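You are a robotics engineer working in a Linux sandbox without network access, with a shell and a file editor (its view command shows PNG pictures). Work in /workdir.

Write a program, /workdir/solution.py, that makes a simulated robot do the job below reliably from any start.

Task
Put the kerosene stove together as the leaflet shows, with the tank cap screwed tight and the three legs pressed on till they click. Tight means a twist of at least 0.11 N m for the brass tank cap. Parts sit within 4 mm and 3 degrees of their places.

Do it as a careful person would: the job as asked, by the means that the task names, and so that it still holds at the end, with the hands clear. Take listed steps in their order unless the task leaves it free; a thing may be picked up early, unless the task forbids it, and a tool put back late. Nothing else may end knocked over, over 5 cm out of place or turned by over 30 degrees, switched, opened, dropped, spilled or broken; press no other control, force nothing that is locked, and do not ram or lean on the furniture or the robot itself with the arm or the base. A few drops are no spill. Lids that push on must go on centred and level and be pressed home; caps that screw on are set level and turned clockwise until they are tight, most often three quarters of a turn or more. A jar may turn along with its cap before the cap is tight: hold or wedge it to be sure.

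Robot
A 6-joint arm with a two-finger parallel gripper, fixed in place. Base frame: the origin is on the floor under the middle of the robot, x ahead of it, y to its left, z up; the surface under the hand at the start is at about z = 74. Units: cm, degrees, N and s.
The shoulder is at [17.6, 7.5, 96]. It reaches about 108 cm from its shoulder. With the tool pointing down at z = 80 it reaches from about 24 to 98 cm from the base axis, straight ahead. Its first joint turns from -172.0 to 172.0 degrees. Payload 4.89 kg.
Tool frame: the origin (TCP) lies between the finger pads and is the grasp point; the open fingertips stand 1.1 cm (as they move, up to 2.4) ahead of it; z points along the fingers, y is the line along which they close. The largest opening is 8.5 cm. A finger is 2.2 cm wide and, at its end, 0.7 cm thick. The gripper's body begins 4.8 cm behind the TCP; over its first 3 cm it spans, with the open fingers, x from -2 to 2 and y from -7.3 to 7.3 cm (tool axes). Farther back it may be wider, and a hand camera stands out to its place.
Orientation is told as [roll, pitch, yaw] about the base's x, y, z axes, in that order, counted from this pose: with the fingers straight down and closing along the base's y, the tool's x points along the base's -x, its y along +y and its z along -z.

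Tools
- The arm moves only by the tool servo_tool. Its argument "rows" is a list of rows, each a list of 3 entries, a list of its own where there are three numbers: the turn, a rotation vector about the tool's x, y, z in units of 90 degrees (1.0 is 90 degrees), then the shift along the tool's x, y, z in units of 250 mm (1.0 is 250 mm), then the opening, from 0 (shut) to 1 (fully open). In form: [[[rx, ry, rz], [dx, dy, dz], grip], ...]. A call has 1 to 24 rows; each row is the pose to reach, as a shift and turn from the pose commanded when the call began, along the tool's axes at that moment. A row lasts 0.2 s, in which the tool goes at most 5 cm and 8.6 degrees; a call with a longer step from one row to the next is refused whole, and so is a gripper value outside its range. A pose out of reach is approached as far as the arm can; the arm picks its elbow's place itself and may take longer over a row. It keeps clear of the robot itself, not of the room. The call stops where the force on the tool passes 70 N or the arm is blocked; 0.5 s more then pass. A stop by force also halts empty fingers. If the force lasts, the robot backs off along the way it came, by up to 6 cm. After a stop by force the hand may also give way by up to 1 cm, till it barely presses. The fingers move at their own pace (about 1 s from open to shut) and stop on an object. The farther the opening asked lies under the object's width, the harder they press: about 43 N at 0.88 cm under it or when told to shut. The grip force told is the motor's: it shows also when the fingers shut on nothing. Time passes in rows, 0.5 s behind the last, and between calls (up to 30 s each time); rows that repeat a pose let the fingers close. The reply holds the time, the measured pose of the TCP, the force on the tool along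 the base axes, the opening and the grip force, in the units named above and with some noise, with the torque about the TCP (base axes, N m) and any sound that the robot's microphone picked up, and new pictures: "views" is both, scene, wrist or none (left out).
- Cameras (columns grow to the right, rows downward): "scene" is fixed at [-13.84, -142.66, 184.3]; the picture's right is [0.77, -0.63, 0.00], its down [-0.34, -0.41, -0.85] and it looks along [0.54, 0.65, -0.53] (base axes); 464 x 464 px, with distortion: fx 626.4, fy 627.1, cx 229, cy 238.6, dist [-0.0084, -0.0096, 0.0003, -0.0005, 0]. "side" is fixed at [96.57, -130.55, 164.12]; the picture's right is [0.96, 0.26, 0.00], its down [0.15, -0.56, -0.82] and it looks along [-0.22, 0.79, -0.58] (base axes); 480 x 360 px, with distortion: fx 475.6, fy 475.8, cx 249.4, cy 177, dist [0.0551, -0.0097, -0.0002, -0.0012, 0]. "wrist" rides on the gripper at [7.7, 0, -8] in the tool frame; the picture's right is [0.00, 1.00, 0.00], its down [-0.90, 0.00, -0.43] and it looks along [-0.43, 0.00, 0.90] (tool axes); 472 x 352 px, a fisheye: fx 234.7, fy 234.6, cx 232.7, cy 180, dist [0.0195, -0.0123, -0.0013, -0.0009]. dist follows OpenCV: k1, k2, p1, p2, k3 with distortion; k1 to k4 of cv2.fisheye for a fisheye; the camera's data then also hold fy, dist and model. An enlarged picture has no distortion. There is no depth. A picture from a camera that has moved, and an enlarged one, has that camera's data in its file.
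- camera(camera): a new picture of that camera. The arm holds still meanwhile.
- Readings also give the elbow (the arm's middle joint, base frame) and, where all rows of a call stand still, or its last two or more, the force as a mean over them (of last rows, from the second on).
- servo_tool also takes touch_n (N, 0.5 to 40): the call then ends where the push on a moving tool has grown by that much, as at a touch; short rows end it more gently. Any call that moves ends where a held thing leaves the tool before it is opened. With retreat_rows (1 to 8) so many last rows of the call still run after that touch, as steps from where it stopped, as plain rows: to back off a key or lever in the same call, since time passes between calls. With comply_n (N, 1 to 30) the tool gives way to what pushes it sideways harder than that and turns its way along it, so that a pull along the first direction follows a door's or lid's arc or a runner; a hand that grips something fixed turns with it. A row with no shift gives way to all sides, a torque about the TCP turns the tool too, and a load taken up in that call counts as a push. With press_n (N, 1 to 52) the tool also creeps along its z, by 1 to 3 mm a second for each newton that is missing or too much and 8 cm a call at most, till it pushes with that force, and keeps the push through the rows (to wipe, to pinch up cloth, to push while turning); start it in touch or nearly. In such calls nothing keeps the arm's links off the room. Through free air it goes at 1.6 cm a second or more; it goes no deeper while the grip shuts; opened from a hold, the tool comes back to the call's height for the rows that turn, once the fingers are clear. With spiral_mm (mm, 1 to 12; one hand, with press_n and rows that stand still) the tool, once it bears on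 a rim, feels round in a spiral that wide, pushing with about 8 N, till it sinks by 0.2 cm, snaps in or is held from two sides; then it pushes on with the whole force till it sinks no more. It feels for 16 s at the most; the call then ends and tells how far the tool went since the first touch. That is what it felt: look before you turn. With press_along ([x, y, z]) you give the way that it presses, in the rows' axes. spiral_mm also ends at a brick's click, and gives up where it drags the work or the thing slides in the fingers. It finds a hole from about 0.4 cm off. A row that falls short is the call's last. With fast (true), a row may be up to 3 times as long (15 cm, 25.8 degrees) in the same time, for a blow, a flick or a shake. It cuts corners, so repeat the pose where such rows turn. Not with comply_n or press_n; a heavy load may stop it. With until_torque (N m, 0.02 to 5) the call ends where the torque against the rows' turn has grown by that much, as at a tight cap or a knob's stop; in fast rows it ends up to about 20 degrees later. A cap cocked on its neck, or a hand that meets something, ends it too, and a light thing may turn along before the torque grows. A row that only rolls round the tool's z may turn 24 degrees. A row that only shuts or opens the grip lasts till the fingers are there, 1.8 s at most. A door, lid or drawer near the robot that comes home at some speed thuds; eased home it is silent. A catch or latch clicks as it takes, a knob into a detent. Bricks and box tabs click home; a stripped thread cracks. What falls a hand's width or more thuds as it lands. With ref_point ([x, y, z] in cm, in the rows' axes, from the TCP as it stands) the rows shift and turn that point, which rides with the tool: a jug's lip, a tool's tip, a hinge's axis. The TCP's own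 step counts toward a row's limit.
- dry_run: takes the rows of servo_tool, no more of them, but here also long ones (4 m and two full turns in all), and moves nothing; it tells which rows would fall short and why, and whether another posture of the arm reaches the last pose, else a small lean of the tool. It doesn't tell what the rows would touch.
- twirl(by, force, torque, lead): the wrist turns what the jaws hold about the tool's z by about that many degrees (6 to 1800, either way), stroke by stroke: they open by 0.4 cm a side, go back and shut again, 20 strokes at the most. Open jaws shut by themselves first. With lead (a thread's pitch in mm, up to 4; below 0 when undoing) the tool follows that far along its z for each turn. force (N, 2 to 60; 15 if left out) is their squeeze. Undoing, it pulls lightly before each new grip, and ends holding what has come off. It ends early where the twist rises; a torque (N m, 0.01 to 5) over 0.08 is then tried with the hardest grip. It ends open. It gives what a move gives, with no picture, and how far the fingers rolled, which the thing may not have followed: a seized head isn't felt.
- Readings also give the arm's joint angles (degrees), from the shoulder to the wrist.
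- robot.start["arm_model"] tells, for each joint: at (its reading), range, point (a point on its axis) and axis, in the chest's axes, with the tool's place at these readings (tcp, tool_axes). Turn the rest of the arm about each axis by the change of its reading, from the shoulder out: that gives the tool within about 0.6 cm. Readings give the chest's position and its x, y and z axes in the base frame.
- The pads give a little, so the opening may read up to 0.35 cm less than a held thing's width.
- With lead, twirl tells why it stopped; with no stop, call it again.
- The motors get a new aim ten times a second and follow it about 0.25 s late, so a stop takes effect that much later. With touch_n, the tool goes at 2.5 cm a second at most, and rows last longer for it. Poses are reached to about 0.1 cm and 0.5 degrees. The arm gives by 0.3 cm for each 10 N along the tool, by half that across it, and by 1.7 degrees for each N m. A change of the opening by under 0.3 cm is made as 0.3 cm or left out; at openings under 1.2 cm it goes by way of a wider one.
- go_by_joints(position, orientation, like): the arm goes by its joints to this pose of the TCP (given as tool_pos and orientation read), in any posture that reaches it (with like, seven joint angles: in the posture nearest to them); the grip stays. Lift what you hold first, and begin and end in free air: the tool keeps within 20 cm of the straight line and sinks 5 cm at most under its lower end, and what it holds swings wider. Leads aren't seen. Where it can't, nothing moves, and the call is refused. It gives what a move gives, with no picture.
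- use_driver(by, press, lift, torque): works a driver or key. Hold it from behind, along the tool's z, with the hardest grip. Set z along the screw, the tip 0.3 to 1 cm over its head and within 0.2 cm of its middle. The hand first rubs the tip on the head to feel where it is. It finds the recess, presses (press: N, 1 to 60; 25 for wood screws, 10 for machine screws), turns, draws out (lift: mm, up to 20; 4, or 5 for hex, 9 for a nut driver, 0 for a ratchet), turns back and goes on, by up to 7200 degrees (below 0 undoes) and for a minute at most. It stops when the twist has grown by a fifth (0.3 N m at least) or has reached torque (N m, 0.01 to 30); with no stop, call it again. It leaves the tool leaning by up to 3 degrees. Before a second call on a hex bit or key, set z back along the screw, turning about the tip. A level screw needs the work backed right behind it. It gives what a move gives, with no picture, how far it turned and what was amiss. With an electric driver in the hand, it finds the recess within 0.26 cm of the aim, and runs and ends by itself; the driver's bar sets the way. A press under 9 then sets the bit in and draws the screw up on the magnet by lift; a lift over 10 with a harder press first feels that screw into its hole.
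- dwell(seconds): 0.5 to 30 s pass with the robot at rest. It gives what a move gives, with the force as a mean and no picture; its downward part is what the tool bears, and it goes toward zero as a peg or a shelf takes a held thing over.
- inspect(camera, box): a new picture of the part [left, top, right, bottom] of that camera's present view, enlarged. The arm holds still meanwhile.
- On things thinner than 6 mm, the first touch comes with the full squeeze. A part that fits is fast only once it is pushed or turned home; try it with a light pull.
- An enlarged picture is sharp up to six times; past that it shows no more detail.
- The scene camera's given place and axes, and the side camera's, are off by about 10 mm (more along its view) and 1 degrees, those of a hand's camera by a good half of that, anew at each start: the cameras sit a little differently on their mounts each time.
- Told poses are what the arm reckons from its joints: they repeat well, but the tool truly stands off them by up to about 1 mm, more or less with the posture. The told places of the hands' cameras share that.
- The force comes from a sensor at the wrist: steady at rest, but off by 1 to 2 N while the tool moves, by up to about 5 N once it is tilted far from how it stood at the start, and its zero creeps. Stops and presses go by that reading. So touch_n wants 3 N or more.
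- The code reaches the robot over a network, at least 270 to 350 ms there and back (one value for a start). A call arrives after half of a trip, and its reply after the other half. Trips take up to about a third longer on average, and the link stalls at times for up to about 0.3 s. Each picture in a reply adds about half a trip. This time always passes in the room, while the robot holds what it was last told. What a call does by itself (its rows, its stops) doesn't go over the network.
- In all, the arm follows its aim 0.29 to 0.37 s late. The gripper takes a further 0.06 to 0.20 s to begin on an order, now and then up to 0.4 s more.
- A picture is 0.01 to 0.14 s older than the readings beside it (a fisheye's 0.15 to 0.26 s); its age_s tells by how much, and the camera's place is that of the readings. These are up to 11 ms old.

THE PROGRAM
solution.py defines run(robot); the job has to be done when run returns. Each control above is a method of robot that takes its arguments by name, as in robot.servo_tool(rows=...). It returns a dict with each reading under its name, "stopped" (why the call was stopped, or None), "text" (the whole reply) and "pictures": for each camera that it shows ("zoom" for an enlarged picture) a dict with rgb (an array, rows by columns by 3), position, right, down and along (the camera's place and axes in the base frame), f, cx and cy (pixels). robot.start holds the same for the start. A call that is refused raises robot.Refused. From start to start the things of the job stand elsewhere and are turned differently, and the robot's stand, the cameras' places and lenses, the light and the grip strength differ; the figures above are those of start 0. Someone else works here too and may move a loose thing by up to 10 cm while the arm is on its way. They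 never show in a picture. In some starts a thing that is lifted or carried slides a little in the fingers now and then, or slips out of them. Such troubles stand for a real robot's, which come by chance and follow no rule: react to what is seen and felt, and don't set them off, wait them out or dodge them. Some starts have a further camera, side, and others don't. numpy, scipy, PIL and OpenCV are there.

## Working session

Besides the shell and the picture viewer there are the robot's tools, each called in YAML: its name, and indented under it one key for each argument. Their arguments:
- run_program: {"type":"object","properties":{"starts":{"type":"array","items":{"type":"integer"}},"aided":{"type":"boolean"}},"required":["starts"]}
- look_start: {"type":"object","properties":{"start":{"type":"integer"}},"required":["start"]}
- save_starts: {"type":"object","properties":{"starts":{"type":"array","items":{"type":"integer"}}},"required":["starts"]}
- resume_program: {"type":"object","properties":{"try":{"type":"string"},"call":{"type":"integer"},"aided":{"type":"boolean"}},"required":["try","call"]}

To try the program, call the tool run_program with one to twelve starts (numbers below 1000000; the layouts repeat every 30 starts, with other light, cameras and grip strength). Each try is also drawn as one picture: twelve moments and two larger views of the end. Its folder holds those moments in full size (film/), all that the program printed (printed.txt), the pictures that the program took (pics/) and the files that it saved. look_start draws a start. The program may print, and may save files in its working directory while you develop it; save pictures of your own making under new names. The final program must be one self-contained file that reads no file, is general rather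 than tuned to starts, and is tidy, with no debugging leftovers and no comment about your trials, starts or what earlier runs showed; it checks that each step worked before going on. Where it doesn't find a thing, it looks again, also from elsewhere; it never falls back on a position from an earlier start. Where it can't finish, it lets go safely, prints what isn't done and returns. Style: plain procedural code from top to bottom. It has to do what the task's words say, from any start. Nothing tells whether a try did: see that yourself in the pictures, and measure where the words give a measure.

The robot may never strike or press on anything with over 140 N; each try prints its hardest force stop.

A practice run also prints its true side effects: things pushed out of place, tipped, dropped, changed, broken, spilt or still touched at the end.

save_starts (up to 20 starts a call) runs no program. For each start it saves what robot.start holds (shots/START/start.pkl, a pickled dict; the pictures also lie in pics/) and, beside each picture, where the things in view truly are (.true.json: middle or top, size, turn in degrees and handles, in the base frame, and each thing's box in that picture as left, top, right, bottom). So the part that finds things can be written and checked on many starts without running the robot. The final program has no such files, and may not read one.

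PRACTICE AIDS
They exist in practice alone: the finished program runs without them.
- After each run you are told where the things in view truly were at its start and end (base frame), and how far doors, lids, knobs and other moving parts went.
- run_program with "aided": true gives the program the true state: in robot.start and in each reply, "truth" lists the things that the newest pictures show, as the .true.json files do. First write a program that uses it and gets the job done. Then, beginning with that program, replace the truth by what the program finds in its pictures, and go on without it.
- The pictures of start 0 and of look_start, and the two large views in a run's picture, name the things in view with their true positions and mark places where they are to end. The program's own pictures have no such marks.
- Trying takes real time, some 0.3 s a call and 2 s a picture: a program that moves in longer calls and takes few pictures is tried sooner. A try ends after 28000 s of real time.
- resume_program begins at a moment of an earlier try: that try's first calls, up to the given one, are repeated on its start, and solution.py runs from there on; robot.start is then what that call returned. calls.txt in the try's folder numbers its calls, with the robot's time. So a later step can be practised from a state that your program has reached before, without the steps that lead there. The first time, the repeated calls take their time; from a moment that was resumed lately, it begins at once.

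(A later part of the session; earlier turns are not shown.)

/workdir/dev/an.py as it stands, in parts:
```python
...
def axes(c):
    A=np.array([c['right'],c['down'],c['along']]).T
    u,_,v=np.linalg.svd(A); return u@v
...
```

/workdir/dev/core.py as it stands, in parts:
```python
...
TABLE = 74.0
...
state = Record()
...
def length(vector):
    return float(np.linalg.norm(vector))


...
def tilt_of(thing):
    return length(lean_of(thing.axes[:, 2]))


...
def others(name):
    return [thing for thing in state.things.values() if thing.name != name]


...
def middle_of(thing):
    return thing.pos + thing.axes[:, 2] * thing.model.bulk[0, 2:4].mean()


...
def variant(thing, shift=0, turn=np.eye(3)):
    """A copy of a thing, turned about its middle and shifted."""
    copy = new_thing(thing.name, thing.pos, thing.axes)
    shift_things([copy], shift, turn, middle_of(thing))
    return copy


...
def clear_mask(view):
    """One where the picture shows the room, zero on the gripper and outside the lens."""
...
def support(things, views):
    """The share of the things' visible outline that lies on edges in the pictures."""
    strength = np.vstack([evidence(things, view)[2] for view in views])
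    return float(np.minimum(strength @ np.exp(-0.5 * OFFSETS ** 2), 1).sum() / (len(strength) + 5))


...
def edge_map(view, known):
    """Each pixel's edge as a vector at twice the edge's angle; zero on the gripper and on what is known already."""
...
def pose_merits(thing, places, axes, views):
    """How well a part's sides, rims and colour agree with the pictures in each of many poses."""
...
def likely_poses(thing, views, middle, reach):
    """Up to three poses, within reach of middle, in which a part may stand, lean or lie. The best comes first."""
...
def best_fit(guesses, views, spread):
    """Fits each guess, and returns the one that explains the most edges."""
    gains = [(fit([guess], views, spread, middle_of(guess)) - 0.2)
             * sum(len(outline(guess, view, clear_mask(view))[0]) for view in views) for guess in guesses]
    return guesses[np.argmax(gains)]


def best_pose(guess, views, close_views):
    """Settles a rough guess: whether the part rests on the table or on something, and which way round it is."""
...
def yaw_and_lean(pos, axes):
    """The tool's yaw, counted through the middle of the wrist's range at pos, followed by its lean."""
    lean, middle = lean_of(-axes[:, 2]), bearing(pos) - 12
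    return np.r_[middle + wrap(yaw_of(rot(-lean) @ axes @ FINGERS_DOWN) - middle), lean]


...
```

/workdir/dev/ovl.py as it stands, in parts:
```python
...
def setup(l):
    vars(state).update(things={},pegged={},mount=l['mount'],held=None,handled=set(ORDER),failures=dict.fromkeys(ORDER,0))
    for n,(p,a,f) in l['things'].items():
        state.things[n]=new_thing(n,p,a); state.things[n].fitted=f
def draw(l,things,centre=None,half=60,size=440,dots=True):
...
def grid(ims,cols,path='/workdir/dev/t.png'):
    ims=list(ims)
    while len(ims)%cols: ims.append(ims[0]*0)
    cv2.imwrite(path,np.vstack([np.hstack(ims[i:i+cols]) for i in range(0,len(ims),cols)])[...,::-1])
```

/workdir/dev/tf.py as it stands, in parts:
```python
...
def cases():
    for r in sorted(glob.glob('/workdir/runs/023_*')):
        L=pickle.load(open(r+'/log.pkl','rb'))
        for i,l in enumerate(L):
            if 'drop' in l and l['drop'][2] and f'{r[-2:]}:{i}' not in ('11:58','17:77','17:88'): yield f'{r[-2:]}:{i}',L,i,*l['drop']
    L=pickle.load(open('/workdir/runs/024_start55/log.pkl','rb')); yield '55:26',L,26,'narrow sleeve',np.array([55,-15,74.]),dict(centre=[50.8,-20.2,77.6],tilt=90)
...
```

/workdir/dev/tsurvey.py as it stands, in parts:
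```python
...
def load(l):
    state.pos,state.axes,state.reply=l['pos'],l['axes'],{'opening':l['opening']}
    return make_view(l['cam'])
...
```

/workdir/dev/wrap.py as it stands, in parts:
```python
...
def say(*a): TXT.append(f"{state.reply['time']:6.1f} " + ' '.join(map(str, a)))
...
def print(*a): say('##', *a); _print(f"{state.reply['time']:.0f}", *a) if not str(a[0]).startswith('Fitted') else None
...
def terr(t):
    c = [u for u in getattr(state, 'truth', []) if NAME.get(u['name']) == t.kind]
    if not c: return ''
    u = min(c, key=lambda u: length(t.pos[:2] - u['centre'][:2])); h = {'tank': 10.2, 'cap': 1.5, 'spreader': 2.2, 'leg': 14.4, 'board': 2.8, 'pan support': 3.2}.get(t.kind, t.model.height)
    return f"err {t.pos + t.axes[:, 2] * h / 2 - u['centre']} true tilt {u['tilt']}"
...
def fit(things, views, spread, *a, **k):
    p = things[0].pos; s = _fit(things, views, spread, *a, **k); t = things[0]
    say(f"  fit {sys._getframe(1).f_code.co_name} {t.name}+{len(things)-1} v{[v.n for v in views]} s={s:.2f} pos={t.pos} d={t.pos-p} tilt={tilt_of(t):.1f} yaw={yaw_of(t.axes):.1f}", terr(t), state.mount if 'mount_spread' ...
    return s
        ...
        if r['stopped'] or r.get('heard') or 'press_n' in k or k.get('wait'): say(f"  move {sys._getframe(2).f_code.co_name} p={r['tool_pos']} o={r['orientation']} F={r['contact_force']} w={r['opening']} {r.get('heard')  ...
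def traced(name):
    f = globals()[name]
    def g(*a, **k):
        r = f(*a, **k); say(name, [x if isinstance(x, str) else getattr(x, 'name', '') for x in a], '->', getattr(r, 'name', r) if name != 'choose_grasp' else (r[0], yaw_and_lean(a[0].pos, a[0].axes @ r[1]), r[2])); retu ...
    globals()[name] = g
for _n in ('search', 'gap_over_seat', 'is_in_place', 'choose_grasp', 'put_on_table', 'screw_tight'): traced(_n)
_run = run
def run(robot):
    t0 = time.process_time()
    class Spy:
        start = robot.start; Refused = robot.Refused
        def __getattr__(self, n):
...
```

```bash
cd /workdir/dev; cp core.py core_025a.py; cat tf2.py; echo -----; cat tf.py; echo -----; cat ovl.py; echo ----; cat drop1.py; echo ----; cat sh.py; ls ../runs | tail -40
```

```text
exec(open('/workdir/dev/tf.py').read().split("if __name__")[0])
for tag,L,i,name,where,u in cases():
    if tag=='55:26' or args and not any(a in tag+name for a in args): continue
    if u['tilt']==0 and name!='cap': continue
    if tag=='21:29': where=np.array(u['centre'])
    setup(L[i]); views=[load(l) for l in L[i:i+3]]; t0=time.time()
    P=likely_poses(state.things[name],views,np.r_[where[:2],TABLE],(22,22)); t=P[0]
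    V=[load(L[i+j]) for j in (3,5)]; Z=[load(L[i+j]) for j in (4,6)]
    c=best_pose(t,V,Z if t.kind=='leg' else V); state.things[name]=c
    h={'cap':1.5,'leg':14.4,'pan support':3.2}.get(c.kind,c.model.height); t1=time.time()
    try:
        e,p,a,o=choose_grasp(c); g=f"lean in thing {length(lean_of(-a[:,2])):.0f} world {yaw_and_lean(e.pos,e.axes@a).round()} h={(p+1.8*a[:,2])[2]:.1f} o={o} cost {pose_cost(e.pos+e.axes@p,e.axes@a,o,name):.0f} room {clearance(e.pos+e.axes@p,e.axes@a,o,others(name)):.1f}"
    except Unfinished as x: g=x
    print(tag,name,u['tilt'],len(P),f'{t1-t0:.0f}+{time.time()-t1:.0f}s s={support([c],V):.2f}',c.pos+c.axes[:,2]*h/2-u['centre'],round(tilt_of(c)),has_its_colour(c,V),g)
-----
exec(open('/workdir/dev/ovl.py').read())
import glob,time
def cases():
    for r in sorted(glob.glob('/workdir/runs/023_*')):
        L=pickle.load(open(r+'/log.pkl','rb'))
        for i,l in enumerate(L):
            if 'drop' in l and l['drop'][2] and f'{r[-2:]}:{i}' not in ('11:58','17:77','17:88'): yield f'{r[-2:]}:{i}',L,i,*l['drop']
    L=pickle.load(open('/workdir/runs/024_start55/log.pkl','rb')); yield '55:26',L,26,'narrow sleeve',np.array([55,-15,74.]),dict(centre=[50.8,-20.2,77.6],tilt=90)
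if __name__=='__main__':
  for tag,L,i,name,where,u in cases():
    if args and not any(a in tag+name for a in args): continue
    setup(L[i]); views=[load(l) for l in L[i:i+3]]; t0=time.time()
    P=likely_poses(name,views,np.r_[where[:2],TABLE],(20,20))
    print(tag,name,u['tilt'],f'{time.time()-t0:.1f}s',' | '.join(f"{p.merit:.2f} e{length(middle_of(p)-u['centre']):.1f} t{tilt_of(p):.0f}" for p in P[:4]))
-----
import sys,pickle,numpy as np,cv2
sys.argv,args=sys.argv[:1],sys.argv[1:]
src=open('/workdir/dev/tsurvey.py').read().split("if __name__")[0]; exec(src)
def setup(l):
    vars(state).update(things={},pegged={},mount=l['mount'],held=None,handled=set(ORDER),failures=dict.fromkeys(ORDER,0))
    for n,(p,a,f) in l['things'].items():
        state.things[n]=new_thing(n,p,a); state.things[n].fitted=f
def draw(l,things,centre=None,half=60,size=440,dots=True):
    v=load(l); im=l['cam']['rgb']
    c=project(v,np.array(centre)) if centre is not None else np.array(im.shape[1::-1])/2
    if centre is None: half=im.shape[1]/2
    k=size/2/half
    M=np.array([[k,0,size/2-k*c[0]],[0,k,size/2-k*c[1]]])
    o=cv2.warpAffine(im,M,(size,size),flags=cv2.INTER_CUBIC)
    for t in things if dots else []:
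        for p in project(v,outline(t,v,clear_mask(v))[0]) if len(outline(t,v,clear_mask(v))[0]) else []:
            cv2.circle(o,tuple(np.round(M@[*p,1]).astype(int)),1,(255,0,255),-1)
    return o
def grid(ims,cols,path='/workdir/dev/t.png'):
    ims=list(ims)
    while len(ims)%cols: ims.append(ims[0]*0)
    cv2.imwrite(path,np.vstack([np.hstack(ims[i:i+cols]) for i in range(0,len(ims),cols)])[...,::-1])
----

# ======== DROP EXPERIMENT
def truth_of(thing):
    c = [u for u in state.truth if NAME.get(u['name']) == thing.kind and all(length(np.array(u['centre']) - o.pos - 7.2 * UP) > 1 for o in others(thing.name) if o.kind == 'leg')]
    return c and min(c, key=lambda u: length(thing.pos[:2] - u['centre'][:2]))
def assemble():
    find_everything()
    rng = np.random.default_rng(int(abs(state.mount).sum() * 1e5))
    k = STAGES.get(tuple(np.round(robot_start[:2], 0)), rng.integers(1, 10))
    k = int(rng.choice([1, 2, 3, 4, 5, 6, 8, 8, 9]))
    for name in ORDER[1:k]:
        for _ in range(3):
            try: fit_part(name); break
            except Retry as e: print('retry', e)
    tank = state.things['tank']
    for i, name in enumerate([ORDER[k], 'cap'] + [n for n in ORDER[k + 1:] if n != 'leg 3']):
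      try:
        for _ in range(3):
            try: thing = pick_up(name); break
            except Retry as e: print('retry', e)
        else: continue
        over = i == 0 or (name in ('cap', 'leg 2') and rng.random() < 0.4)
        if over:
            pos, axes = hand_pose_for(*goal_of(thing, thing.handling.lead))
            d = (thing.pos - seat_of(thing)[0]) * [1, 1, 0]; d /= length(d)
            if name == 'cap' or name in LEGS: d = (seat_of(thing)[0] - tank.pos) * [1, 1, 0] / 10.6
            off = rng.uniform(0.5, 3) if thing.kind in ('cap', 'leg') else rng.uniform(2, 11)
            carry(pos + d * (off + 3), axes)
            top = max(p.pos[2] + p.model.height for p in stove())
            if thing.kind not in ('cap', 'leg'): move(state.aim + max(0, top + 2.5 - thing.pos[2]) * UP)
            goal, lean = state.aim - 6 * d, state.aim_axes
            if thing.kind in ('cap', 'leg'): goal = state.aim - (3 + off) * d
        else:
            spots = [s for s in table_spots() if 40 < length((s - SHOULDER)[:2]) < 70]
            taken = np.vstack([corners_of(o)[:, :2] for o in others(name)])
            spot = max(spots, key=lambda s: min(np.linalg.norm(taken - s[:2], axis=1).min(), length((s - tank.pos)[:2]) - 13, 16) + 4 * rng.random())
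            tilt = rng.choice([0, 35, 55]) if name not in LEGS else 0
            carry(np.r_[spot[:2], state.pos[2] + rng.uniform(3, 12) + 0.1 * tilt + (10 if name == 'top ring' and tilt else 0)], tool_axes(bearing(spot)))
            move(axes=tool_axes(bearing(spot), -tilt * heading(bearing(spot) + 90)))
            goal = state.aim + 4 * heading(rng.uniform(0, 360))
        where = thing.pos.copy(); state.held = None
        move(goal, opening=min(8.5, state.reply['opening'] + 1.0), step=1.2)
        move(state.aim + 4 * UP, opening=min(8.5, state.reply['opening'] + 2.0))
        thing.pos = np.r_[where[:2], TABLE]
        first = len(LOG)
        for turn in (0, 70, -70): look_at(np.r_[where[:2], TABLE + 5], turn, 34)
        u = truth_of(thing)
        if u:
            for turn in (0, 70):
                v = look_at(np.array(u['centre']), turn, 26); look_closer(v, np.array(u['centre']), thing.model.radius + thing.model.height / 2 + 1)
            thing.pos, thing.axes = np.r_[u['centre'][:2], u['foot_top_z'][1] - thing.model.height], np.eye(3)
            if thing.kind == 'leg': del state.things[name]
        LOG[first]['drop'] = (name, where, u)
        _print('DROP', name, 'over' if over else 'table', first, 'from', where - tank.pos, '->', u and (np.array(u['centre']) - tank.pos, u['tilt'], 'rolled', round(length((u['centre'] - where)[:2]))))
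      except (Retry, Unfinished) as e:
        print('skip', name, e); state.held = None
STAGES = {}; robot_start = np.zeros(3)
----
import pickle,sys
sys.path.insert(0,'/workdir/dev')
from sheet import sheet
ims=[];names=[]
for r in sys.argv[1].split(','):
    L=pickle.load(open(f'/workdir/runs/{r}/log.pkl','rb'))
    for i in eval(sys.argv[2]): ims.append(L[i]['cam']['rgb']); names.append(f"{r[-2:]} {i} {L[i]['tag']}")
print([(i,l['tag']) for i,l in enumerate(L)] if len(sys.argv)>5 else '')
sheet(ims,'/workdir/dev/t.png',int(sys.argv[3]),int(sys.argv[4]),names)
019_start0
019_start19
019_start3
019_start8
020_start0
020_start19
020_start3
020_start8
021_start0
021_start19
021_start3
021_start8
022_start1
022_start10
022_start2
022_start4
022_start5
022_start6
022_start7
022_start9
023_start11
023_start12
023_start13
023_start14
023_start15
023_start16
023_start17
023_start18
023_start20
023_start21
024_start33
024_start37
024_start39
024_start41
024_start42
024_start44
024_start46
024_start52
024_start53
024_start55
```

```bash
cd /workdir/dev; python3 - <<'E'
s=open('wrap.py').read()
old=s[s.index("def traced(name):"):s.index("_run = run")]
new='''def traced(name):
    f = globals()[name]
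    def g(*a, **k):
        r = f(*a, **k); out = getattr(r, 'name', r)
        if name == 'choose_grasp': out = (r[1], yaw_and_lean(r[0].pos, r[0].axes @ r[2]), r[3], round(tilt_of(r[0])))
        if name in ('examine', 'search_any_pose') and r: out = (r.name, r.pos, round(tilt_of(r)), round(r.support, 2), terr(r))
        if name == 'likely_poses': out = [(middle_of(x), round(tilt_of(x))) for x in r]
        say(name, [x if isinstance(x, str) else getattr(x, 'name', '') for x in a], '->', out); return r
    globals()[name] = g
for _n in ('search', 'gap_over_seat', 'is_in_place', 'choose_grasp', 'put_on_table', 'screw_tight', 'examine', 'search_any_pose', 'likely_poses', 'review_stove'): traced(_n)
'''
s=s.replace(old,new)
s=s.replace('''    say(f"  fit {sys._getframe(1).f_code.co_name}''','''    if sys._getframe(2).f_code.co_name not in ('best_fit', 'best_pose'): say(f"  fit {sys._getframe(1).f_code.co_name}''')
open('wrap.py','w').write(s)
E
cat core.py wrap.py > ../solution.py; python3 -c "import ast;ast.parse(open('/workdir/solution.py').read())"; python3 -V
```

```text
Python 3.13.15
```

run_program:
  starts: [44,55]
  aided: true

```text
start 44: the program ran to its end; ended at 668 s after 313 calls; force stops 0; side effects: none; picture: runs/025_start44/film.png
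truly, at the start (base frame, cm): stove tank middle [66.9, -1.1, 79.1], turned -90.0 degrees; narrow flame sleeve middle [51.8, -28.9, 77.3], turned -173.0 degrees; wide flame sleeve middle [59.0, -55.9, 78.1], turned 6.0 degrees; heat jacket middle [77.6, -53.1, 78.9], turned 74.0 degrees; flame spreader middle [45.5, -7.4, 75.1], turned -13.0 degrees; stove top ring middle [72.9, 37.1, 74.8], turned 7.0 degrees; pan support middle [72.6, -29.3, 75.6], turned -50.0 degrees; brass tank cap middle [42.3, 15.9, 74.7], turned 166.0 degrees; stove leg middle [52.5, 29.5, 82.6], turned -90.0 degrees; stove leg middle [52.5, 23.7, 82.6], turned -90.0 degrees; stove leg middle [52.4, 17.9, 82.6], turned -90.0 degrees
truly, at the end (base frame, cm): stove tank middle [67.1, -1.3, 79.1], turned -90.0 degrees; narrow flame sleeve middle [67.0, -1.3, 86.7], turned -128.0 degrees; wide flame sleeve middle [67.1, -1.2, 87.5], turned 67.0 degrees; heat jacket middle [67.1, -1.2, 88.3], turned 118.0 degrees; flame spreader middle [67.0, -1.2, 90.5], turned 15.0 degrees; stove top ring middle [67.0, -1.2, 93.0], turned 31.0 degrees; pan support middle [67.1, -1.2, 94.1], turned -90.0 degrees; brass tank cap middle [56.9, -3.1, 81.2], turned -158.0 degrees; stove leg middle [61.7, -10.7, 86.2], turned -45.0 degrees; stove leg middle [61.6, 8.0, 86.2], turned 129.0 degrees; stove leg middle [77.9, -1.2, 86.2], turned -116.0 degrees; stove leaflet middle [95.0, -6.3, 87.3], turned -90.0 degrees; peg board middle [52.5, 23.7, 75.4], turned -90.0 degrees
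598 Again: the pan support left the fingers.
666 The stove is put together.
cpu 45 pics 104

start 55: the program ran to its end; ended at 799 s after 336 calls; force stops 0; side effects: none; picture: runs/025_start55/film.png
truly, at the start (base frame, cm): stove tank middle [65.0, 5.0, 79.1], turned -90.0 degrees; narrow flame sleeve middle [44.4, -25.2, 77.3], turned 79.0 degrees; wide flame sleeve middle [47.5, -39.3, 78.1], turned -171.0 degrees; heat jacket middle [72.8, -44.4, 78.9], turned -8.0 degrees; flame spreader middle [40.3, -7.5, 75.1], turned 104.0 degrees; stove top ring middle [64.1, 37.4, 74.8], turned -82.0 degrees; pan support middle [74.0, -18.5, 75.6], turned -45.0 degrees; brass tank cap middle [45.2, 45.1, 74.7], turned 108.0 degrees; stove leg middle [43.2, 25.9, 82.6], turned -100.0 degrees; stove leg middle [42.2, 20.2, 82.6], turned -100.0 degrees; stove leg middle [41.2, 14.5, 82.6], turned -100.0 degrees; peg board middle [42.2, 20.2, 75.4], turned -100.0 degrees
truly, at the end (base frame, cm): stove tank middle [65.0, 4.1, 79.1], turned -93.0 degrees; narrow flame sleeve middle [65.1, 4.2, 86.7], turned 124.0 degrees; wide flame sleeve middle [65.1, 4.1, 87.5], turned -110.0 degrees; heat jacket middle [65.0, 4.1, 88.3], turned 43.0 degrees; flame spreader middle [65.0, 4.2, 90.5], turned 135.0 degrees; stove top ring middle [65.1, 4.1, 93.0], turned -93.0 degrees; pan support middle [65.1, 4.1, 94.1], turned -3.0 degrees; brass tank cap middle [54.7, 2.9, 81.2], turned 76.0 degrees; stove leg middle [59.1, -4.9, 86.2], turned -74.0 degrees; stove leg middle [60.1, 13.8, 86.2], turned 137.0 degrees; stove leg middle [75.8, 3.6, 86.2], turned -113.0 degrees; stove leaflet middle [95.0, 0.7, 87.3], turned -90.0 degrees; peg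 board middle [42.2, 20.2, 75.4], turned -100.0 degrees
616 Again: the top ring does not sit square in the fingers.
673 Again: the top ring is no longer where it was seen.
796 The stove is put together.
cpu 54 pics 114
```

```bash
cd /workdir/runs; awk '$1>560' 025_start55/trace.txt | cut -c1-230 | head -120
```

```text
 566.5   move set_on_seat p=[59.28, -4.69, 90.18] o=[-0.2, 0.3, 57.7] F=[4.0, 3.4, 3.2] w=1.67  None
 566.5   fit measure_held leg 3+0 v[77] s=0.46 pos=[59.24 -4.97 79.36] d=[-0.05 -0.07 -0.1 ] tilt=0.6 yaw=27.9 err [ 0.08 -0.13  0.26] true tilt 1 
 566.5   fit measure_held leg 3+0 v[77] s=0.50 pos=[59.57 -4.45 79.37] d=[ 0.28  0.44 -0.09] tilt=2.6 yaw=27.9 err [0.24 0.11 0.26] true tilt 1 
 566.5 gap_over_seat ['leg 3'] -> 0.2602405639840697
 569.1   move press_till_click p=[59.26, -4.74, 90.16] o=[-0.1, 0.3, 57.7] F=[3.0, 3.7, 10.6] w=1.67  None
 571.1   move press_till_click p=[59.27, -4.8, 90.04] o=[0.0, 0.3, 57.6] F=[0.7, 4.5, 20.5] w=1.67 snap None
 575.0   move set_opening p=[59.27, -4.79, 90.04] o=[0.0, 0.4, 57.3] F=[1.0, 1.4, -0.6] w=3.95  None
 576.7 ## Fitted the leg 3.
 581.1   fit follow_stove tank+8 v[78] s=0.75 pos=[65.19  4.19 74.  ] d=[ 0.04 -0.14  0.  ] tilt=0.0 yaw=-2.9 err [ 0.19 -0.01  0.  ] true tilt 0 
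 585.0   fit follow_stove tank+8 v[79] s=0.73 pos=[65.18  4.23 74.  ] d=[-0.    0.05  0.  ] tilt=0.0 yaw=-2.9 err [0.18 0.03 0.  ] true tilt 0 
 585.0   fit views_of_stove tank+4 v[78, 79] s=0.61 pos=[65.2   4.21 74.  ] d=[ 0.02 -0.02  0.  ] tilt=0.0 yaw=-2.9 err [0.2  0.01 0.  ] true tilt 0 
 585.0   fit is_in_place jacket+0 v[78, 79] s=0.80 pos=[65.31  4.2  83.39] d=[ 0.11 -0.02 -0.01] tilt=0.7 yaw=46.2 err [ 0.25  0.09 -0.01] true tilt 0 
 585.0   fit is_in_place jacket+0 v[78, 79] s=0.80 pos=[65.21  4.18 83.4 ] d=[ 0.   -0.03  0.  ] tilt=0.0 yaw=46.2 err [0.21 0.08 0.  ] true tilt 0 
 585.0 is_in_place ['jacket', ''] -> True
 585.0   fit is_in_place wide sleeve+0 v[78, 79] s=0.89 pos=[65.26  4.16 83.45] d=[-0.    0.    0.05] tilt=0.1 yaw=60.8 err [0.17 0.06 0.05] true tilt 0 
 585.0   fit is_in_place wide sleeve+0 v[78, 79] s=0.89 pos=[65.27  4.16 83.4 ] d=[0.01 0.   0.  ] tilt=0.0 yaw=60.8 err [ 0.17  0.06 -0.  ] true tilt 0 
 585.0 is_in_place ['wide sleeve', ''] -> True
 585.0   fit is_in_place spreader+0 v[78, 79] s=0.83 pos=[65.21  4.24 89.29] d=[-0.02 -0.05 -0.11] tilt=1.7 yaw=45.3 err [ 0.18  0.05 -0.11] true tilt 0 
 585.0   fit is_in_place spreader+0 v[78, 79] s=0.83 pos=[65.2   4.25 89.4 ] d=[-0.03 -0.04  0.  ] tilt=0.0 yaw=45.3 err [ 0.2   0.05 -0.  ] true tilt 0 
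 585.0 is_in_place ['spreader', ''] -> True
 585.0 review_stove [] -> None
 588.9   fit search top ring+0 v[80] s=0.67 pos=[64.21 37.48 74.  ] d=[0.07 0.01 0.  ] tilt=0.0 yaw=0.0 err [0.11 0.08 0.05] true tilt 0 
 588.9   fit search top ring+0 v[80] s=0.76 pos=[64.21 37.48 74.  ] d=[ 0. -0.  0.] tilt=0.0 yaw=8.4 err [0.11 0.08 0.05] true tilt 0 
 588.9 search ['top ring', '', '', ''] -> top ring
 588.9 choose_grasp ['top ring'] -> (array([-2.89,  6.21,  2.98]), array([33.35,  0.  , -0.  ,  0.  ]), 1.8, 0)
 601.1   fit confirm top ring+0 v[81] s=0.67 pos=[64.19 37.53 74.  ] d=[-0.03  0.06  0.  ] tilt=0.0 yaw=8.5 err [0.09 0.13 0.05] true tilt 0 
 604.9   fit confirm top ring+0 v[82] s=0.62 pos=[64.2  37.57 74.  ] d=[0.01 0.04 0.  ] tilt=0.0 yaw=7.9 err [0.1  0.17 0.05] true tilt 0 
 607.6   move set_opening p=[60.37, 43.23, 77.01] o=[0.2, -0.1, 33.6] F=[1.0, 1.0, 0.3] w=0.34  None
 609.9   fit measure_held top ring+0 v[83] s=0.65 pos=[64.19 37.55 76.78] d=[ 0.   -0.04 -0.13] tilt=1.0 yaw=8.1 err [ 0.1   0.14 -0.07] true tilt 1 
 609.9   fit measure_held top ring+0 v[83] s=0.65 pos=[64.19 37.55 76.78] d=[ 0.   -0.04 -0.13] tilt=1.1 yaw=8.2 err [ 0.1   0.14 -0.07] true tilt 1 
 609.9   fit measure_held top ring+0 v[83] s=0.65 pos=[64.2  37.55 76.78] d=[0. 0. 0.] tilt=1.1 yaw=8.2 err [ 0.1   0.14 -0.07] true tilt 1 
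 609.9   fit follow_held top ring+0 v[83] s=0.65 pos=[64.2  37.55 76.78] d=[0. 0. 0.] tilt=1.1 yaw=8.2 err [ 0.1   0.14 -0.07] true tilt 1 
 615.9   carry [60. 43. 80.] [63. 40. 88.] [64. 36. 96.] [64. 32. 99.] [64. 27. 99.] [63. 23. 99.] [63. 19. 99.] [63. 15. 99.] [63. 11. 99.]
 615.9   fit measure_held top ring+0 v[84] s=0.37 pos=[65.32  4.27 95.39] d=[ 0.12  0.11 -0.34] tilt=4.6 yaw=-2.7 err [ 0.27 -0.08  1.24] true tilt 8 
 615.9   fit measure_held top ring+0 v[84] s=0.37 pos=[65.33  4.27 95.42] d=[ 0.12  0.11 -0.31] tilt=4.3 yaw=-2.8 err [ 0.26 -0.08  1.27] true tilt 8 
 615.9   fit measure_held top ring+0 v[84] s=0.64 pos=[65.2   4.53 94.17] d=[-0.01  0.41  0.44] tilt=7.4 yaw=-3.9 err [0.15 0.13 0.01] true tilt 8 
 615.9 ## Again: the top ring does not sit square in the fingers.
 622.1   carry [ 63.  11. 102.] [ 60.   7. 102.] [ 57.   3. 102.] [ 55.  -0. 101.] [ 52.  -4. 101.] [ 50.  -7. 101.] [ 47. -11.  95.] [ 48. -15.  86.] [ 48. -19.  80.]
 626.1   move lower_till_touch p=[48.44, -19.23, 77.66] o=[-8.2, -0.2, -33.4] F=[0.9, 0.8, -1.9] w=0.23  stopped in row 15: the force on the tool changed by as much 
 629.1   move set_opening p=[48.38, -19.28, 77.75] o=[-8.1, -0.1, -33.4] F=[0.6, 1.0, 0.1] w=1.41  None
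 630.7 put_on_table [] -> None
 643.6 likely_poses ['top ring', '', '', ''] -> [(array([ 44.22, -25.79,  74.2 ]), 0)]
 653.5 examine ['top ring'] -> ('top ring', array([ 44.21, -25.77,  74.  ]), 0, 0.78, 'err [ 0.21 -0.07  0.05] true tilt 0')
 653.5 search_any_pose ['top ring', '', '', ''] -> ('top ring', array([ 44.21, -25.77,  74.  ]), 0, 0.78, 'err [ 0.21 -0.07  0.05] true tilt 0')
 653.5 choose_grasp ['top ring'] -> (array([-2.89,  6.21,  2.98]), array([-35.22,  -0.  ,   0.  ,   0.  ]), 1.8, 0)
 667.6   fit confirm top ring+0 v[90] s=0.69 pos=[ 44.25 -25.73  74.  ] d=[0.04 0.04 0.  ] tilt=0.0 yaw=-60.3 err [ 0.25 -0.03  0.05] true tilt 0 
 671.5   move pick_up p=[48.15, -20.19, 78.1] o=[0.1, 0.1, -35.1] F=[0.6, 0.9, 1.2] w=1.75  stopped in row 11: the force on the tool changed by as much 
 673.3 ## Again: the top ring is no longer where it was seen.
 686.3 likely_poses ['top ring', '', '', ''] -> [(array([ 49.43, -26.77,  74.19]), 0)]
 695.8 examine ['top ring'] -> ('top ring', array([ 49.41, -26.78,  74.  ]), 0, 0.77, 'err [ 0.21 -0.08  0.05] true tilt 0')
 695.8 search_any_pose ['top ring', '', '', ''] -> ('top ring', array([ 49.41, -26.78,  74.  ]), 0, 0.77, 'err [ 0.21 -0.08  0.05] true tilt 0')
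 702.2   fit follow_stove tank+8 v[96] s=0.76 pos=[65.18  4.17 74.  ] d=[-0.02 -0.04  0.  ] tilt=0.0 yaw=-2.9 err [0.18 0.07 0.  ] true tilt 0 
 705.9   fit follow_stove tank+8 v[97] s=0.75 pos=[65.2   4.19 74.  ] d=[0.02 0.01 0.  ] tilt=0.0 yaw=-2.9 err [0.2  0.09 0.  ] true tilt 0 
 705.9   fit views_of_stove tank+4 v[96, 97] s=0.64 pos=[65.19  4.18 74.  ] d=[-0.01 -0.01  0.  ] tilt=0.0 yaw=-2.9 err [0.19 0.08 0.  ] true tilt 0 
 705.9   fit is_in_place jacket+0 v[96, 97] s=0.80 pos=[65.31  4.18 83.41] d=[0.1  0.02 0.01] tilt=0.8 yaw=46.2 err [0.24 0.06 0.  ] true tilt 0 
 705.9   fit is_in_place jacket+0 v[96, 97] s=0.80 pos=[65.2   4.15 83.4 ] d=[-0.01 -0.01  0.  ] tilt=0.0 yaw=46.2 err [0.2  0.05 0.  ] true tilt 0 
 705.9 is_in_place ['jacket', ''] -> True
 705.9   fit is_in_place wide sleeve+0 v[96, 97] s=0.90 pos=[65.24  4.16 83.45] d=[-0.03  0.03  0.05] tilt=0.3 yaw=60.8 err [0.15 0.04 0.05] true tilt 0 
 705.9   fit is_in_place wide sleeve+0 v[96, 97] s=0.90 pos=[65.26  4.13 83.4 ] d=[-0.01 -0.    0.  ] tilt=0.0 yaw=60.8 err [ 0.16  0.03 -0.  ] true tilt 0 
 705.9 is_in_place ['wide sleeve', ''] -> True
 705.9   fit is_in_place spreader+0 v[96, 97] s=0.83 pos=[65.18  4.23 89.35] d=[-0.02  0.01 -0.05] tilt=1.3 yaw=45.3 err [ 0.19  0.   -0.06] true tilt 0 
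 705.9   fit is_in_place spreader+0 v[96, 97] s=0.84 pos=[65.19  4.21 89.4 ] d=[-0.01 -0.01  0.  ] tilt=0.0 yaw=45.4 err [ 0.19  0.01 -0.  ] true tilt 0 
 705.9 is_in_place ['spreader', ''] -> True
 705.9 review_stove [] -> None
 705.9 choose_grasp ['top ring'] -> (array([-2.89,  6.21,  2.98]), array([-35.56,  -0.  ,   0.  ,   0.  ]), 1.8, 0)
 719.4   fit confirm top ring+0 v[98] s=0.69 pos=[ 49.47 -26.74  74.  ] d=[0.06 0.04 0.  ] tilt=0.0 yaw=-60.7 err [ 0.27 -0.04  0.05] true tilt 0 
 723.1   fit confirm top ring+0 v[99] s=0.60 pos=[ 49.5  -26.75  74.  ] d=[ 0.03 -0.01  0.  ] tilt=0.0 yaw=-60.8 err [ 0.3  -0.05  0.05] true tilt 0 
 725.9   move set_opening p=[53.43, -21.25, 76.94] o=[0.0, -0.2, -35.8] F=[1.2, 1.7, 0.0] w=0.34  None
 728.1   fit measure_held top ring+0 v[100] s=0.62 pos=[ 49.51 -26.75  76.9 ] d=[ 0.07 -0.01 -0.12] tilt=0.6 yaw=-60.4 err [ 0.21 -0.06 -0.05] true tilt 1 
 728.1   fit measure_held top ring+0 v[100] s=0.63 pos=[ 49.51 -26.75  76.9 ] d=[ 0.07 -0.01 -0.12] tilt=0.6 yaw=-60.4 err [ 0.21 -0.06 -0.05] true tilt 1 
 728.1   fit measure_held top ring+0 v[100] s=0.62 pos=[ 49.51 -26.75  76.9 ] d=[0. 0. 0.] tilt=0.6 yaw=-60.4 err [ 0.21 -0.06 -0.05] true tilt 1 
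 728.1   fit follow_held top ring+0 v[100] s=0.62 pos=[ 49.51 -26.75  76.9 ] d=[0. 0. 0.] tilt=0.6 yaw=-60.4 err [ 0.21 -0.06 -0.05] true tilt 1 
 734.2   carry [ 53. -21.  81.] [ 53. -17.  89.] [ 54. -13.  98.] [55. -9. 99.] [57. -5. 99.] [58. -1. 99.] [60.  3. 99.] [61.  7. 99.] [63. 10. 99.]
 734.2   fit measure_held top ring+0 v[101] s=0.63 pos=[65.11  4.12 95.65] d=[ 0.02 -0.07  0.02] tilt=0.1 yaw=-2.5 err [0.21 0.12 0.  ] true tilt 0 
 734.2   fit measure_held top ring+0 v[101] s=0.63 pos=[65.11  4.12 95.65] d=[ 0.02 -0.07  0.02] tilt=0.2 yaw=-2.3 err [ 0.21  0.12 -0.  ] true tilt 0 
 734.2   fit measure_held top ring+0 v[101] s=0.62 pos=[65.11  4.12 95.65] d=[ 0.  0. -0.] tilt=0.1 yaw=-2.4 err [0.22 0.12 0.  ] true tilt 0 
 734.2   fit follow_held top ring+0 v[101] s=0.62 pos=[65.11  4.12 95.65] d=[0. 0. 0.] tilt=0.1 yaw=-2.6 err [0.22 0.12 0.  ] true tilt 0 
 734.2   fit follow_stove tank+8 v[101] s=0.69 pos=[65.29  4.16 74.  ] d=[ 0.1  -0.01  0.  ] tilt=0.0 yaw=-2.9 err [0.29 0.06 0.  ] true tilt 0 
 740.1   move lower_till_touch p=[62.67, 10.58, 95.57] o=[-0.6, -0.1, 21.6] F=[0.7, 1.1, -2.4] w=0.34  stopped in row 11: the force on the tool changed by as much 
 740.1   fit measure_held top ring+0 v[102] s=0.63 pos=[65.26  4.2  92.62] d=[-0.03  0.02  0.01] tilt=0.3 yaw=-2.9 err [ 0.17  0.1  -0.03] true tilt 0 
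 740.1   fit measure_held top ring+0 v[102] s=0.63 pos=[65.26  4.19 92.62] d=[-0.03  0.02  0.01] tilt=0.3 yaw=-2.9 err [ 0.17  0.1  -0.03] true tilt 0 
 740.1   fit measure_held top ring+0 v[102] s=0.63 pos=[65.26  4.2  92.62] d=[ 0.  0. -0.] tilt=0.4 yaw=-2.9 err [ 0.17  0.1  -0.03] true tilt 0 
 740.1   fit follow_held top ring+0 v[102] s=0.63 pos=[65.26  4.2  92.62] d=[0. 0. 0.] tilt=0.4 yaw=-2.8 err [ 0.17  0.1  -0.03] true tilt 0 
 740.1 gap_over_seat ['top ring'] -> 0.4157604621403834
 744.1   move set_opening p=[62.71, 10.57, 95.68] o=[-0.7, -0.3, 21.5] F=[1.2, 0.7, -0.8] w=1.41  None
 745.7   fit follow_stove tank+8 v[103] s=0.73 pos=[65.21  4.22 74.  ] d=[-0.08  0.05  0.  ] tilt=0.0 yaw=-3.2 err [0.21 0.12 0.  ] true tilt 0 
 745.7   fit is_in_place top ring+0 v[103] s=0.74 pos=[65.33  4.21 92.2 ] d=[0.07 0.01 0.  ] tilt=0.0 yaw=-2.9 err [ 0.23  0.11 -0.05] true tilt 0 
 745.7   fit is_in_place top ring+0 v[103] s=0.74 pos=[65.33  4.21 92.2 ] d=[0.07 0.01 0.  ] tilt=0.0 yaw=-2.9 err [ 0.23  0.11 -0.05] true tilt 0 
 745.7 is_in_place ['top ring', ''] -> True
 745.7 ## Fitted the top ring.
 749.0   fit search pan support+0 v[104] s=0.50 pos=[ 74.15 -18.48  74.  ] d=[0.03 0.02 0.  ] tilt=0.0 yaw=0.0 err [0.15 0.02 0.  ] true tilt 0 
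 749.0   fit search pan support+0 v[104] s=0.74 pos=[ 74.17 -18.48  74.  ] d=[ 0.02 -0.    0.  ] tilt=0.0 yaw=45.0 err [0.17 0.02 0.  ] true tilt 0 
 749.0 search ['pan support', '', '', ''] -> pan support
 749.0 choose_grasp ['pan support'] -> (array([0. , 0. , 2.9]), array([ 0.03,  0.  , -0.  ,  0.  ]), 4.5, 0)
 759.5   fit confirm pan support+0 v[105] s=0.68 pos=[ 74.16 -18.45  74.  ] d=[-0.02  0.03  0.  ] tilt=0.0 yaw=45.1 err [0.16 0.05 0.  ] true tilt 0 
 763.4   fit confirm pan support+0 v[106] s=0.66 pos=[ 74.17 -18.46  74.  ] d=[ 0.02 -0.01  0.  ] tilt=0.0 yaw=45.1 err [0.17 0.04 0.  ] true tilt 0 
 766.1   move set_opening p=[74.16, -18.5, 76.92] o=[0.0, 0.0, 0.2] F=[0.4, 0.8, -0.1] w=2.7  None
 768.3   fit measure_held pan support+0 v[107] s=0.71 pos=[ 74.22 -18.41  77.05] d=[0.07 0.05 0.03] tilt=0.3 yaw=45.3 err [0.12 0.09 0.05] true tilt 0 
 768.3   fit measure_held pan support+0 v[107] s=0.71 pos=[ 74.22 -18.41  77.05] d=[0.07 0.05 0.03] tilt=0.2 yaw=45.3 err [0.12 0.09 0.05] true tilt 0 
 773.7   carry [ 74. -18.  99.] [ 73. -16.  99.] [ 72. -13. 100.] [ 71. -10. 100.] [ 70.  -7. 100.] [ 69.  -4. 100.] [ 67.  -2. 100.] [ 66.   1. 100.] [ 65.   4. 100.]
 773.7   fit measure_held pan support+0 v[108] s=0.64 pos=[65.35  4.17 97.48] d=[-0.   -0.06 -0.01] tilt=0.1 yaw=86.9 err [0.15 0.08 0.08] true tilt 0 
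 773.7   fit measure_held pan support+0 v[108] s=0.64 pos=[65.35  4.17 97.47] d=[-0.   -0.06 -0.01] tilt=0.1 yaw=86.8 err [0.15 0.08 0.07] true tilt 0 
 773.7   fit follow_stove tank+9 v[108] s=0.58 pos=[65.14  4.17 74.  ] d=[-0.07 -0.04  0.  ] tilt=0.0 yaw=-3.2 err [0.14 0.07 0.  ] true tilt 0 
 777.9   fit measure_held pan support+0 v[109] s=0.64 pos=[65.25  4.23 95.05] d=[0.05 0.05 0.03] tilt=0.2 yaw=86.8 err [0.15 0.13 0.05] true tilt 0 
 777.9   fit measure_held pan support+0 v[109] s=0.64 pos=[65.25  4.23 95.05] d=[0.05 0.05 0.03] tilt=0.2 yaw=86.8 err [0.15 0.13 0.05] true tilt 0 
 777.9   fit follow_stove tank+9 v[109] s=0.56 pos=[65.17  4.22 74.  ] d=[0.03 0.05 0.  ] tilt=0.0 yaw=-3.2 err [0.17 0.12 0.  ] true tilt 0 
 783.7   move lower_till_touch p=[65.19, 4.12, 95.47] o=[0.0, -0.1, 41.7] F=[1.0, 1.0, -2.2] w=2.7  stopped in row 13: the force on the tool changed by as much 
 783.7   fit measure_held pan support+0 v[110] s=0.54 pos=[65.22  4.17 92.59] d=[-0.06 -0.04 -0.02] tilt=0.1 yaw=86.8 err [0.12 0.07 0.09] true tilt 0 
 783.7   fit measure_held pan support+0 v[110] s=0.53 pos=[65.22  4.17 92.59] d=[-0.06 -0.04 -0.02] tilt=0.1 yaw=86.8 err [0.12 0.07 0.09] true tilt 0 
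 783.7 gap_over_seat ['pan support'] -> 0.08750958955852184
 787.2   move set_opening p=[65.18, 4.09, 95.59] o=[0.3, -0.2, 41.7] F=[1.0, 0.7, 0.2] w=3.99  None
 788.9   fit follow_stove tank+9 v[111] s=0.65 pos=[65.17  4.19 74.  ] d=[-0.   -0.03  0.  ] tilt=0.0 yaw=-3.1 err [0.17 0.09 0.  ] true tilt 0 
 788.9   fit is_in_place pan support+0 v[111] s=0.60 pos=[65.22  4.15 92.56] d=[ 0.01 -0.02  0.06] tilt=0.4 yaw=86.9 err [0.13 0.06 0.06] true tilt 0 
 788.9   fit is_in_place pan support+0 v[111] s=0.59 pos=[65.24  4.17 92.5 ] d=[ 0.03 -0.    0.  ] tilt=0.0 yaw=86.8 err [ 0.14  0.07 -0.  ] true tilt 0 
 788.9 is_in_place ['pan support', ''] -> True
 788.9 ## Fitted the pan support.
 792.3   fit follow_stove tank+10 v[112] s=0.69 pos=[65.2   4.15 74.  ] d=[ 0.04 -0.04  0.  ] tilt=0.0 yaw=-3.0 err [0.2  0.05 0.  ] true tilt 0 
 796.2   fit follow_stove tank+10 v[113] s=0.68 pos=[65.21  4.19 74.  ] d=[0.   0.04 0.  ] tilt=0.0 yaw=-3.2 err [0.21 0.09 0.  ] true tilt 0 
 796.2   fit is_in_place top ring+0 v[112, 113] s=0.79 pos=[65.35  4.16 92.12] d=[ 0.02 -0.02 -0.08] tilt=0.0 yaw=-3.1 err [ 0.24  0.06 -0.03] true tilt 0 
 796.2   fit is_in_place top ring+0 v[112, 113] s=0.76 pos=[65.35  4.16 92.2 ] d=[ 0.02 -0.02  0.  ] tilt=0.0 yaw=-3.0 err [0.25 0.06 0.05] true tilt 0 
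```

```bash
cd /workdir/runs; awk '$1>585' 025_start44/trace.txt | cut -c1-230 | head -60
```

```text
 587.9   fit confirm pan support+0 v[87] s=0.75 pos=[ 72.65 -29.36  74.  ] d=[ 0. -0.  0.] tilt=0.0 yaw=39.6 err [ 0.05 -0.06  0.  ] true tilt 0 
 591.3   fit confirm pan support+0 v[88] s=0.66 pos=[ 72.65 -29.36  74.  ] d=[-0.  0.  0.] tilt=0.0 yaw=39.7 err [ 0.05 -0.06  0.  ] true tilt 0 
 593.9   move set_opening p=[72.72, -29.32, 76.94] o=[-0.1, 0.0, -5.2] F=[-0.9, -1.0, 1.5] w=2.67  None
 596.0   fit measure_held pan support+0 v[89] s=0.71 pos=[ 72.74 -29.36  76.99] d=[ 0.09 -0.06  0.  ] tilt=0.1 yaw=39.9 err [ 0.04 -0.06 -0.01] true tilt 0 
 596.0   fit measure_held pan support+0 v[89] s=0.71 pos=[ 72.74 -29.36  76.99] d=[ 0.09 -0.06  0.  ] tilt=0.1 yaw=39.9 err [ 0.04 -0.06 -0.01] true tilt 0 
 598.5   carry [ 73. -29.  92.] [ 72. -26.  99.] [ 71. -22.  99.] [ 71. -19. 100.] [ 70. -15. 100.] [ 69. -12. 100.] [ 68.  -8. 100.] [ 68.  -5. 100.] [ 67.  -1. 100.]
 598.5   move set_on_seat p=[72.62, -29.12, 92.23] o=[-0.2, -0.2, -5.7] F=[0.1, 0.1, 0.2] w=0.0  stopped in row 6: the held thing left the tool; the commande
 598.5 ## Again: the pan support left the fingers.
 609.8 likely_poses ['pan support', '', '', ''] -> [(array([ 72.81, -29.32,  74.31]), 0)]
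 618.8 examine ['pan support'] -> ('pan support', array([ 72.75, -29.35,  74.  ]), 0, 0.76, 'err [ 0.05 -0.05  0.  ] true tilt 0')
 618.8 search_any_pose ['pan support', '', '', ''] -> ('pan support', array([ 72.75, -29.35,  74.  ]), 0, 0.76, 'err [ 0.05 -0.05  0.  ] true tilt 0')
 618.8 choose_grasp ['pan support'] -> (array([0. , 0. , 2.9]), array([-6.29,  0.  ,  0.  , -0.  ]), 4.5, 0)
 631.2   fit confirm pan support+0 v[95] s=0.73 pos=[ 72.74 -29.36  74.  ] d=[-0.01 -0.01  0.  ] tilt=0.0 yaw=128.8 err [ 0.04 -0.06  0.  ] true tilt 0 
 634.6   fit confirm pan support+0 v[96] s=0.67 pos=[ 72.72 -29.38  74.  ] d=[-0.02 -0.02  0.  ] tilt=0.0 yaw=128.8 err [ 0.02 -0.08  0.  ] true tilt 0 
 637.0   move set_opening p=[72.76, -29.35, 76.93] o=[-0.1, 0.0, -6.1] F=[-0.7, 0.4, 1.7] w=2.67  None
 639.1   fit measure_held pan support+0 v[97] s=0.71 pos=[ 72.76 -29.4   76.98] d=[ 0.04 -0.05  0.  ] tilt=0.1 yaw=129.0 err [ 0.06 -0.01 -0.02] true tilt 0 
 639.1   fit measure_held pan support+0 v[97] s=0.71 pos=[ 72.76 -29.4   76.98] d=[ 0.04 -0.05  0.  ] tilt=0.1 yaw=129.0 err [ 0.06 -0.01 -0.02] true tilt 0 
 644.5   carry [ 73. -29.  92.] [ 72. -26.  99.] [ 71. -22.  99.] [ 71. -19. 100.] [ 70. -15. 100.] [ 69. -12. 100.] [ 69.  -8. 100.] [ 68.  -5. 100.] [ 67.  -1. 100.]
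 644.5   fit measure_held pan support+0 v[98] s=0.64 pos=[67.16 -1.27 97.59] d=[ 0.03 -0.06 -0.  ] tilt=0.4 yaw=90.3 err [-0.05 -0.09 -0.01] true tilt 0 
 644.5   fit measure_held pan support+0 v[98] s=0.64 pos=[67.16 -1.27 97.59] d=[ 0.03 -0.06 -0.  ] tilt=0.5 yaw=90.3 err [-0.05 -0.09 -0.01] true tilt 0 
 644.5   fit follow_stove tank+9 v[98] s=0.59 pos=[67.1  -1.34 74.  ] d=[-0.   -0.04  0.  ] tilt=0.0 yaw=0.5 err [-0.   -0.04  0.  ] true tilt 0 
 648.2   fit measure_held pan support+0 v[99] s=0.59 pos=[67.1  -1.31 95.04] d=[-0.01  0.04 -0.02] tilt=0.2 yaw=90.7 err [ 0.01 -0.01  0.04] true tilt 0 
 648.2   fit measure_held pan support+0 v[99] s=0.59 pos=[67.1  -1.31 95.04] d=[-0.01  0.04 -0.02] tilt=0.2 yaw=90.7 err [ 0.01 -0.01  0.04] true tilt 0 
 648.2   fit follow_stove tank+9 v[99] s=0.56 pos=[67.09 -1.31 74.  ] d=[-0.01  0.03  0.  ] tilt=0.0 yaw=0.5 err [-0.01 -0.01  0.  ] true tilt 0 
 653.7   move lower_till_touch p=[67.06, -1.23, 95.46] o=[-0.2, 0.0, -44.7] F=[0.5, -0.9, -2.3] w=2.67  stopped in row 14: the force on the tool changed by as much 
 653.7   fit measure_held pan support+0 v[100] s=0.48 pos=[67.06 -1.27 92.56] d=[0.   0.03 0.05] tilt=0.2 yaw=90.4 err [-0.05 -0.07  0.06] true tilt 0 
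 653.7   fit measure_held pan support+0 v[100] s=0.49 pos=[67.06 -1.27 92.56] d=[0.   0.03 0.05] tilt=0.2 yaw=90.4 err [-0.05 -0.07  0.06] true tilt 0 
 653.7 gap_over_seat ['pan support'] -> 0.06342394839656151
 657.0   move set_opening p=[67.09, -1.22, 95.51] o=[-0.7, -0.1, -44.7] F=[0.0, -0.2, -0.2] w=3.99  None
 658.5   fit follow_stove tank+9 v[101] s=0.63 pos=[67.1  -1.32 74.  ] d=[ 0.01 -0.01  0.  ] tilt=0.0 yaw=0.5 err [-0.   -0.02  0.  ] true tilt 0 
 658.5   fit is_in_place pan support+0 v[101] s=0.56 pos=[67.07 -1.26 92.54] d=[0.02 0.01 0.04] tilt=0.4 yaw=90.3 err [-0.02 -0.07  0.04] true tilt 0 
 658.5   fit is_in_place pan support+0 v[101] s=0.55 pos=[67.09 -1.27 92.5 ] d=[ 0.03 -0.01  0.  ] tilt=0.0 yaw=90.3 err [-0.01 -0.07 -0.  ] true tilt 0 
 658.5 is_in_place ['pan support', ''] -> True
 658.5 ## Fitted the pan support.
 661.8   fit follow_stove tank+10 v[102] s=0.69 pos=[67.12 -1.31 74.  ] d=[0.02 0.01 0.  ] tilt=0.0 yaw=0.6 err [ 0.02 -0.01  0.  ] true tilt 0 
 665.6   fit follow_stove tank+10 v[103] s=0.69 pos=[67.14 -1.28 74.  ] d=[0.02 0.03 0.  ] tilt=0.0 yaw=0.6 err [0.04 0.02 0.  ] true tilt 0 
 665.6   fit is_in_place top ring+0 v[102, 103] s=0.78 pos=[67.08 -1.26 92.09] d=[-0.03 -0.03 -0.11] tilt=0.3 yaw=121.1 err [ 0.08 -0.07 -0.06] true tilt 0 
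 665.6   fit is_in_place top ring+0 v[102, 103] s=0.74 pos=[67.09 -1.26 92.2 ] d=[-0.03 -0.03  0.  ] tilt=0.0 yaw=121.2 err [ 0.09 -0.06  0.05] true tilt 0 
 665.6 is_in_place ['top ring', ''] -> True
 665.6   fit is_in_place pan support+0 v[102, 103] s=0.64 pos=[67.13 -1.25 92.5 ] d=[ 0.   -0.02 -0.  ] tilt=0.1 yaw=90.3 err [ 0.03 -0.06 -0.  ] true tilt 0 
 665.6   fit is_in_place pan support+0 v[102, 103] s=0.64 pos=[67.13 -1.25 92.5 ] d=[ 0.   -0.02  0.  ] tilt=0.0 yaw=90.3 err [ 0.03 -0.05 -0.  ] true tilt 0 
 665.6 is_in_place ['pan support', ''] -> True
 665.6   fit is_in_place spreader+0 v[102, 103] s=0.67 pos=[67.1  -1.27 89.26] d=[ 0.04 -0.   -0.14] tilt=3.7 yaw=59.5 err [ 0.03 -0.07 -0.14] true tilt 0 
 665.6   fit is_in_place spreader+0 v[102, 103] s=0.72 pos=[67.05 -1.27 89.4 ] d=[-0.01 -0.01  0.  ] tilt=0.0 yaw=59.5 err [ 0.05 -0.07 -0.  ] true tilt 0 
 665.6 is_in_place ['spreader', ''] -> True
 665.6 review_stove [] -> None
 665.6 ## The stove is put together.
```

```bash
cd /workdir/dev; cat > tf3.py <<'E'
exec(open('/workdir/dev/tf.py').read().split("if __name__")[0])
ims=[]
for tag,L,i,name,where,u in cases():
    if 'leg' not in name: continue
    setup(L[i]); views=[load(l) for l in L[i:i+3]]; t0=time.time()
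    P=likely_poses(state.things[name],views,np.r_[where[:2],TABLE],(22,22)); t=P[0]
    V=[load(L[i+j]) for j in (3,5)]; Z=[load(L[i+j]) for j in (4,6)]
    c=best_pose(t,V,Z); state.things[name]=c
    def merit(x,vs):
        for v in vs: v.edges,v.clear=edge_map(v,others(name)),clear_mask(v).astype(np.float32)
        return float(pose_merits(x,x.pos[None],x.axes[None],vs)[0])
    print(tag,name,u['tilt'],'coarse',[f"{merit(p,views):.2f}/{length(middle_of(p)-u['centre']):.0f}" for p in P],f'final merit wide {merit(c,views):.2f} close {merit(c,V):.2f} zoom {merit(c,Z):.2f} sup {support([c],V):.2f} zsup {support([c],Z):.2f}')
    for p in P[1:]:
        q=best_fit([variant(p)],V,[0.3,0.3,0,0,0,2]); print('    false',f'{merit(q,V):.2f} sup {support([q],V):.2f}')
    ims+= [draw(L[i+3],[c],middle_of(c),90,330), draw(L[i+4],[c],None,90,330)]
grid(ims,4)
E
python3 tf3.py
```

```text
12:54 leg 2 89 coarse ['0.59/0', '0.51/12', '0.43/6'] final merit wide 0.53 close 0.53 zoom 0.38 sup 0.26 zsup 0.44
    false 0.37 sup 0.34
    false 0.40 sup 0.24
13:45 leg 1 89 coarse ['0.67/4', '0.62/24', '0.60/6'] final merit wide 0.63 close 0.64 zoom 0.50 sup 0.29 zsup 0.44
    false 0.00 sup 0.02
    false 0.58 sup 0.35
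13:67 leg 2 89 coarse ['0.62/1', '0.55/17', '0.44/15'] final merit wide 0.61 close 0.60 zoom 0.49 sup 0.24 zsup 0.45
    false 0.56 sup 0.44
    false 0.59 sup 0.35
18:45 leg 1 89 coarse ['0.60/1', '0.51/6', '0.49/16'] final merit wide 0.46 close 0.46 zoom 0.42 sup 0.24 zsup 0.42
    false 0.47 sup 0.26
    false 0.49 sup 0.31
18:67 leg 2 89 coarse ['0.48/1', '0.38/23', '0.36/17'] final merit wide 0.35 close 0.46 zoom 0.32 sup 0.30 zsup 0.39
    false 0.09 sup 0.16
    false 0.36 sup 0.34
21:62 leg 1 89 coarse ['0.51/1', '0.47/6', '0.44/19'] final merit wide 0.37 close 0.57 zoom 0.23 sup 0.16 zsup 0.27
    false 0.42 sup 0.18
    false 0.28 sup 0.24
21:73 leg 2 89 coarse ['0.68/10', '0.62/1', '0.59/9'] final merit wide 0.53 close 0.55 zoom 0.30 sup 0.27 zsup 0.30
    false 0.54 sup 0.24
    false 0.40 sup 0.20
```

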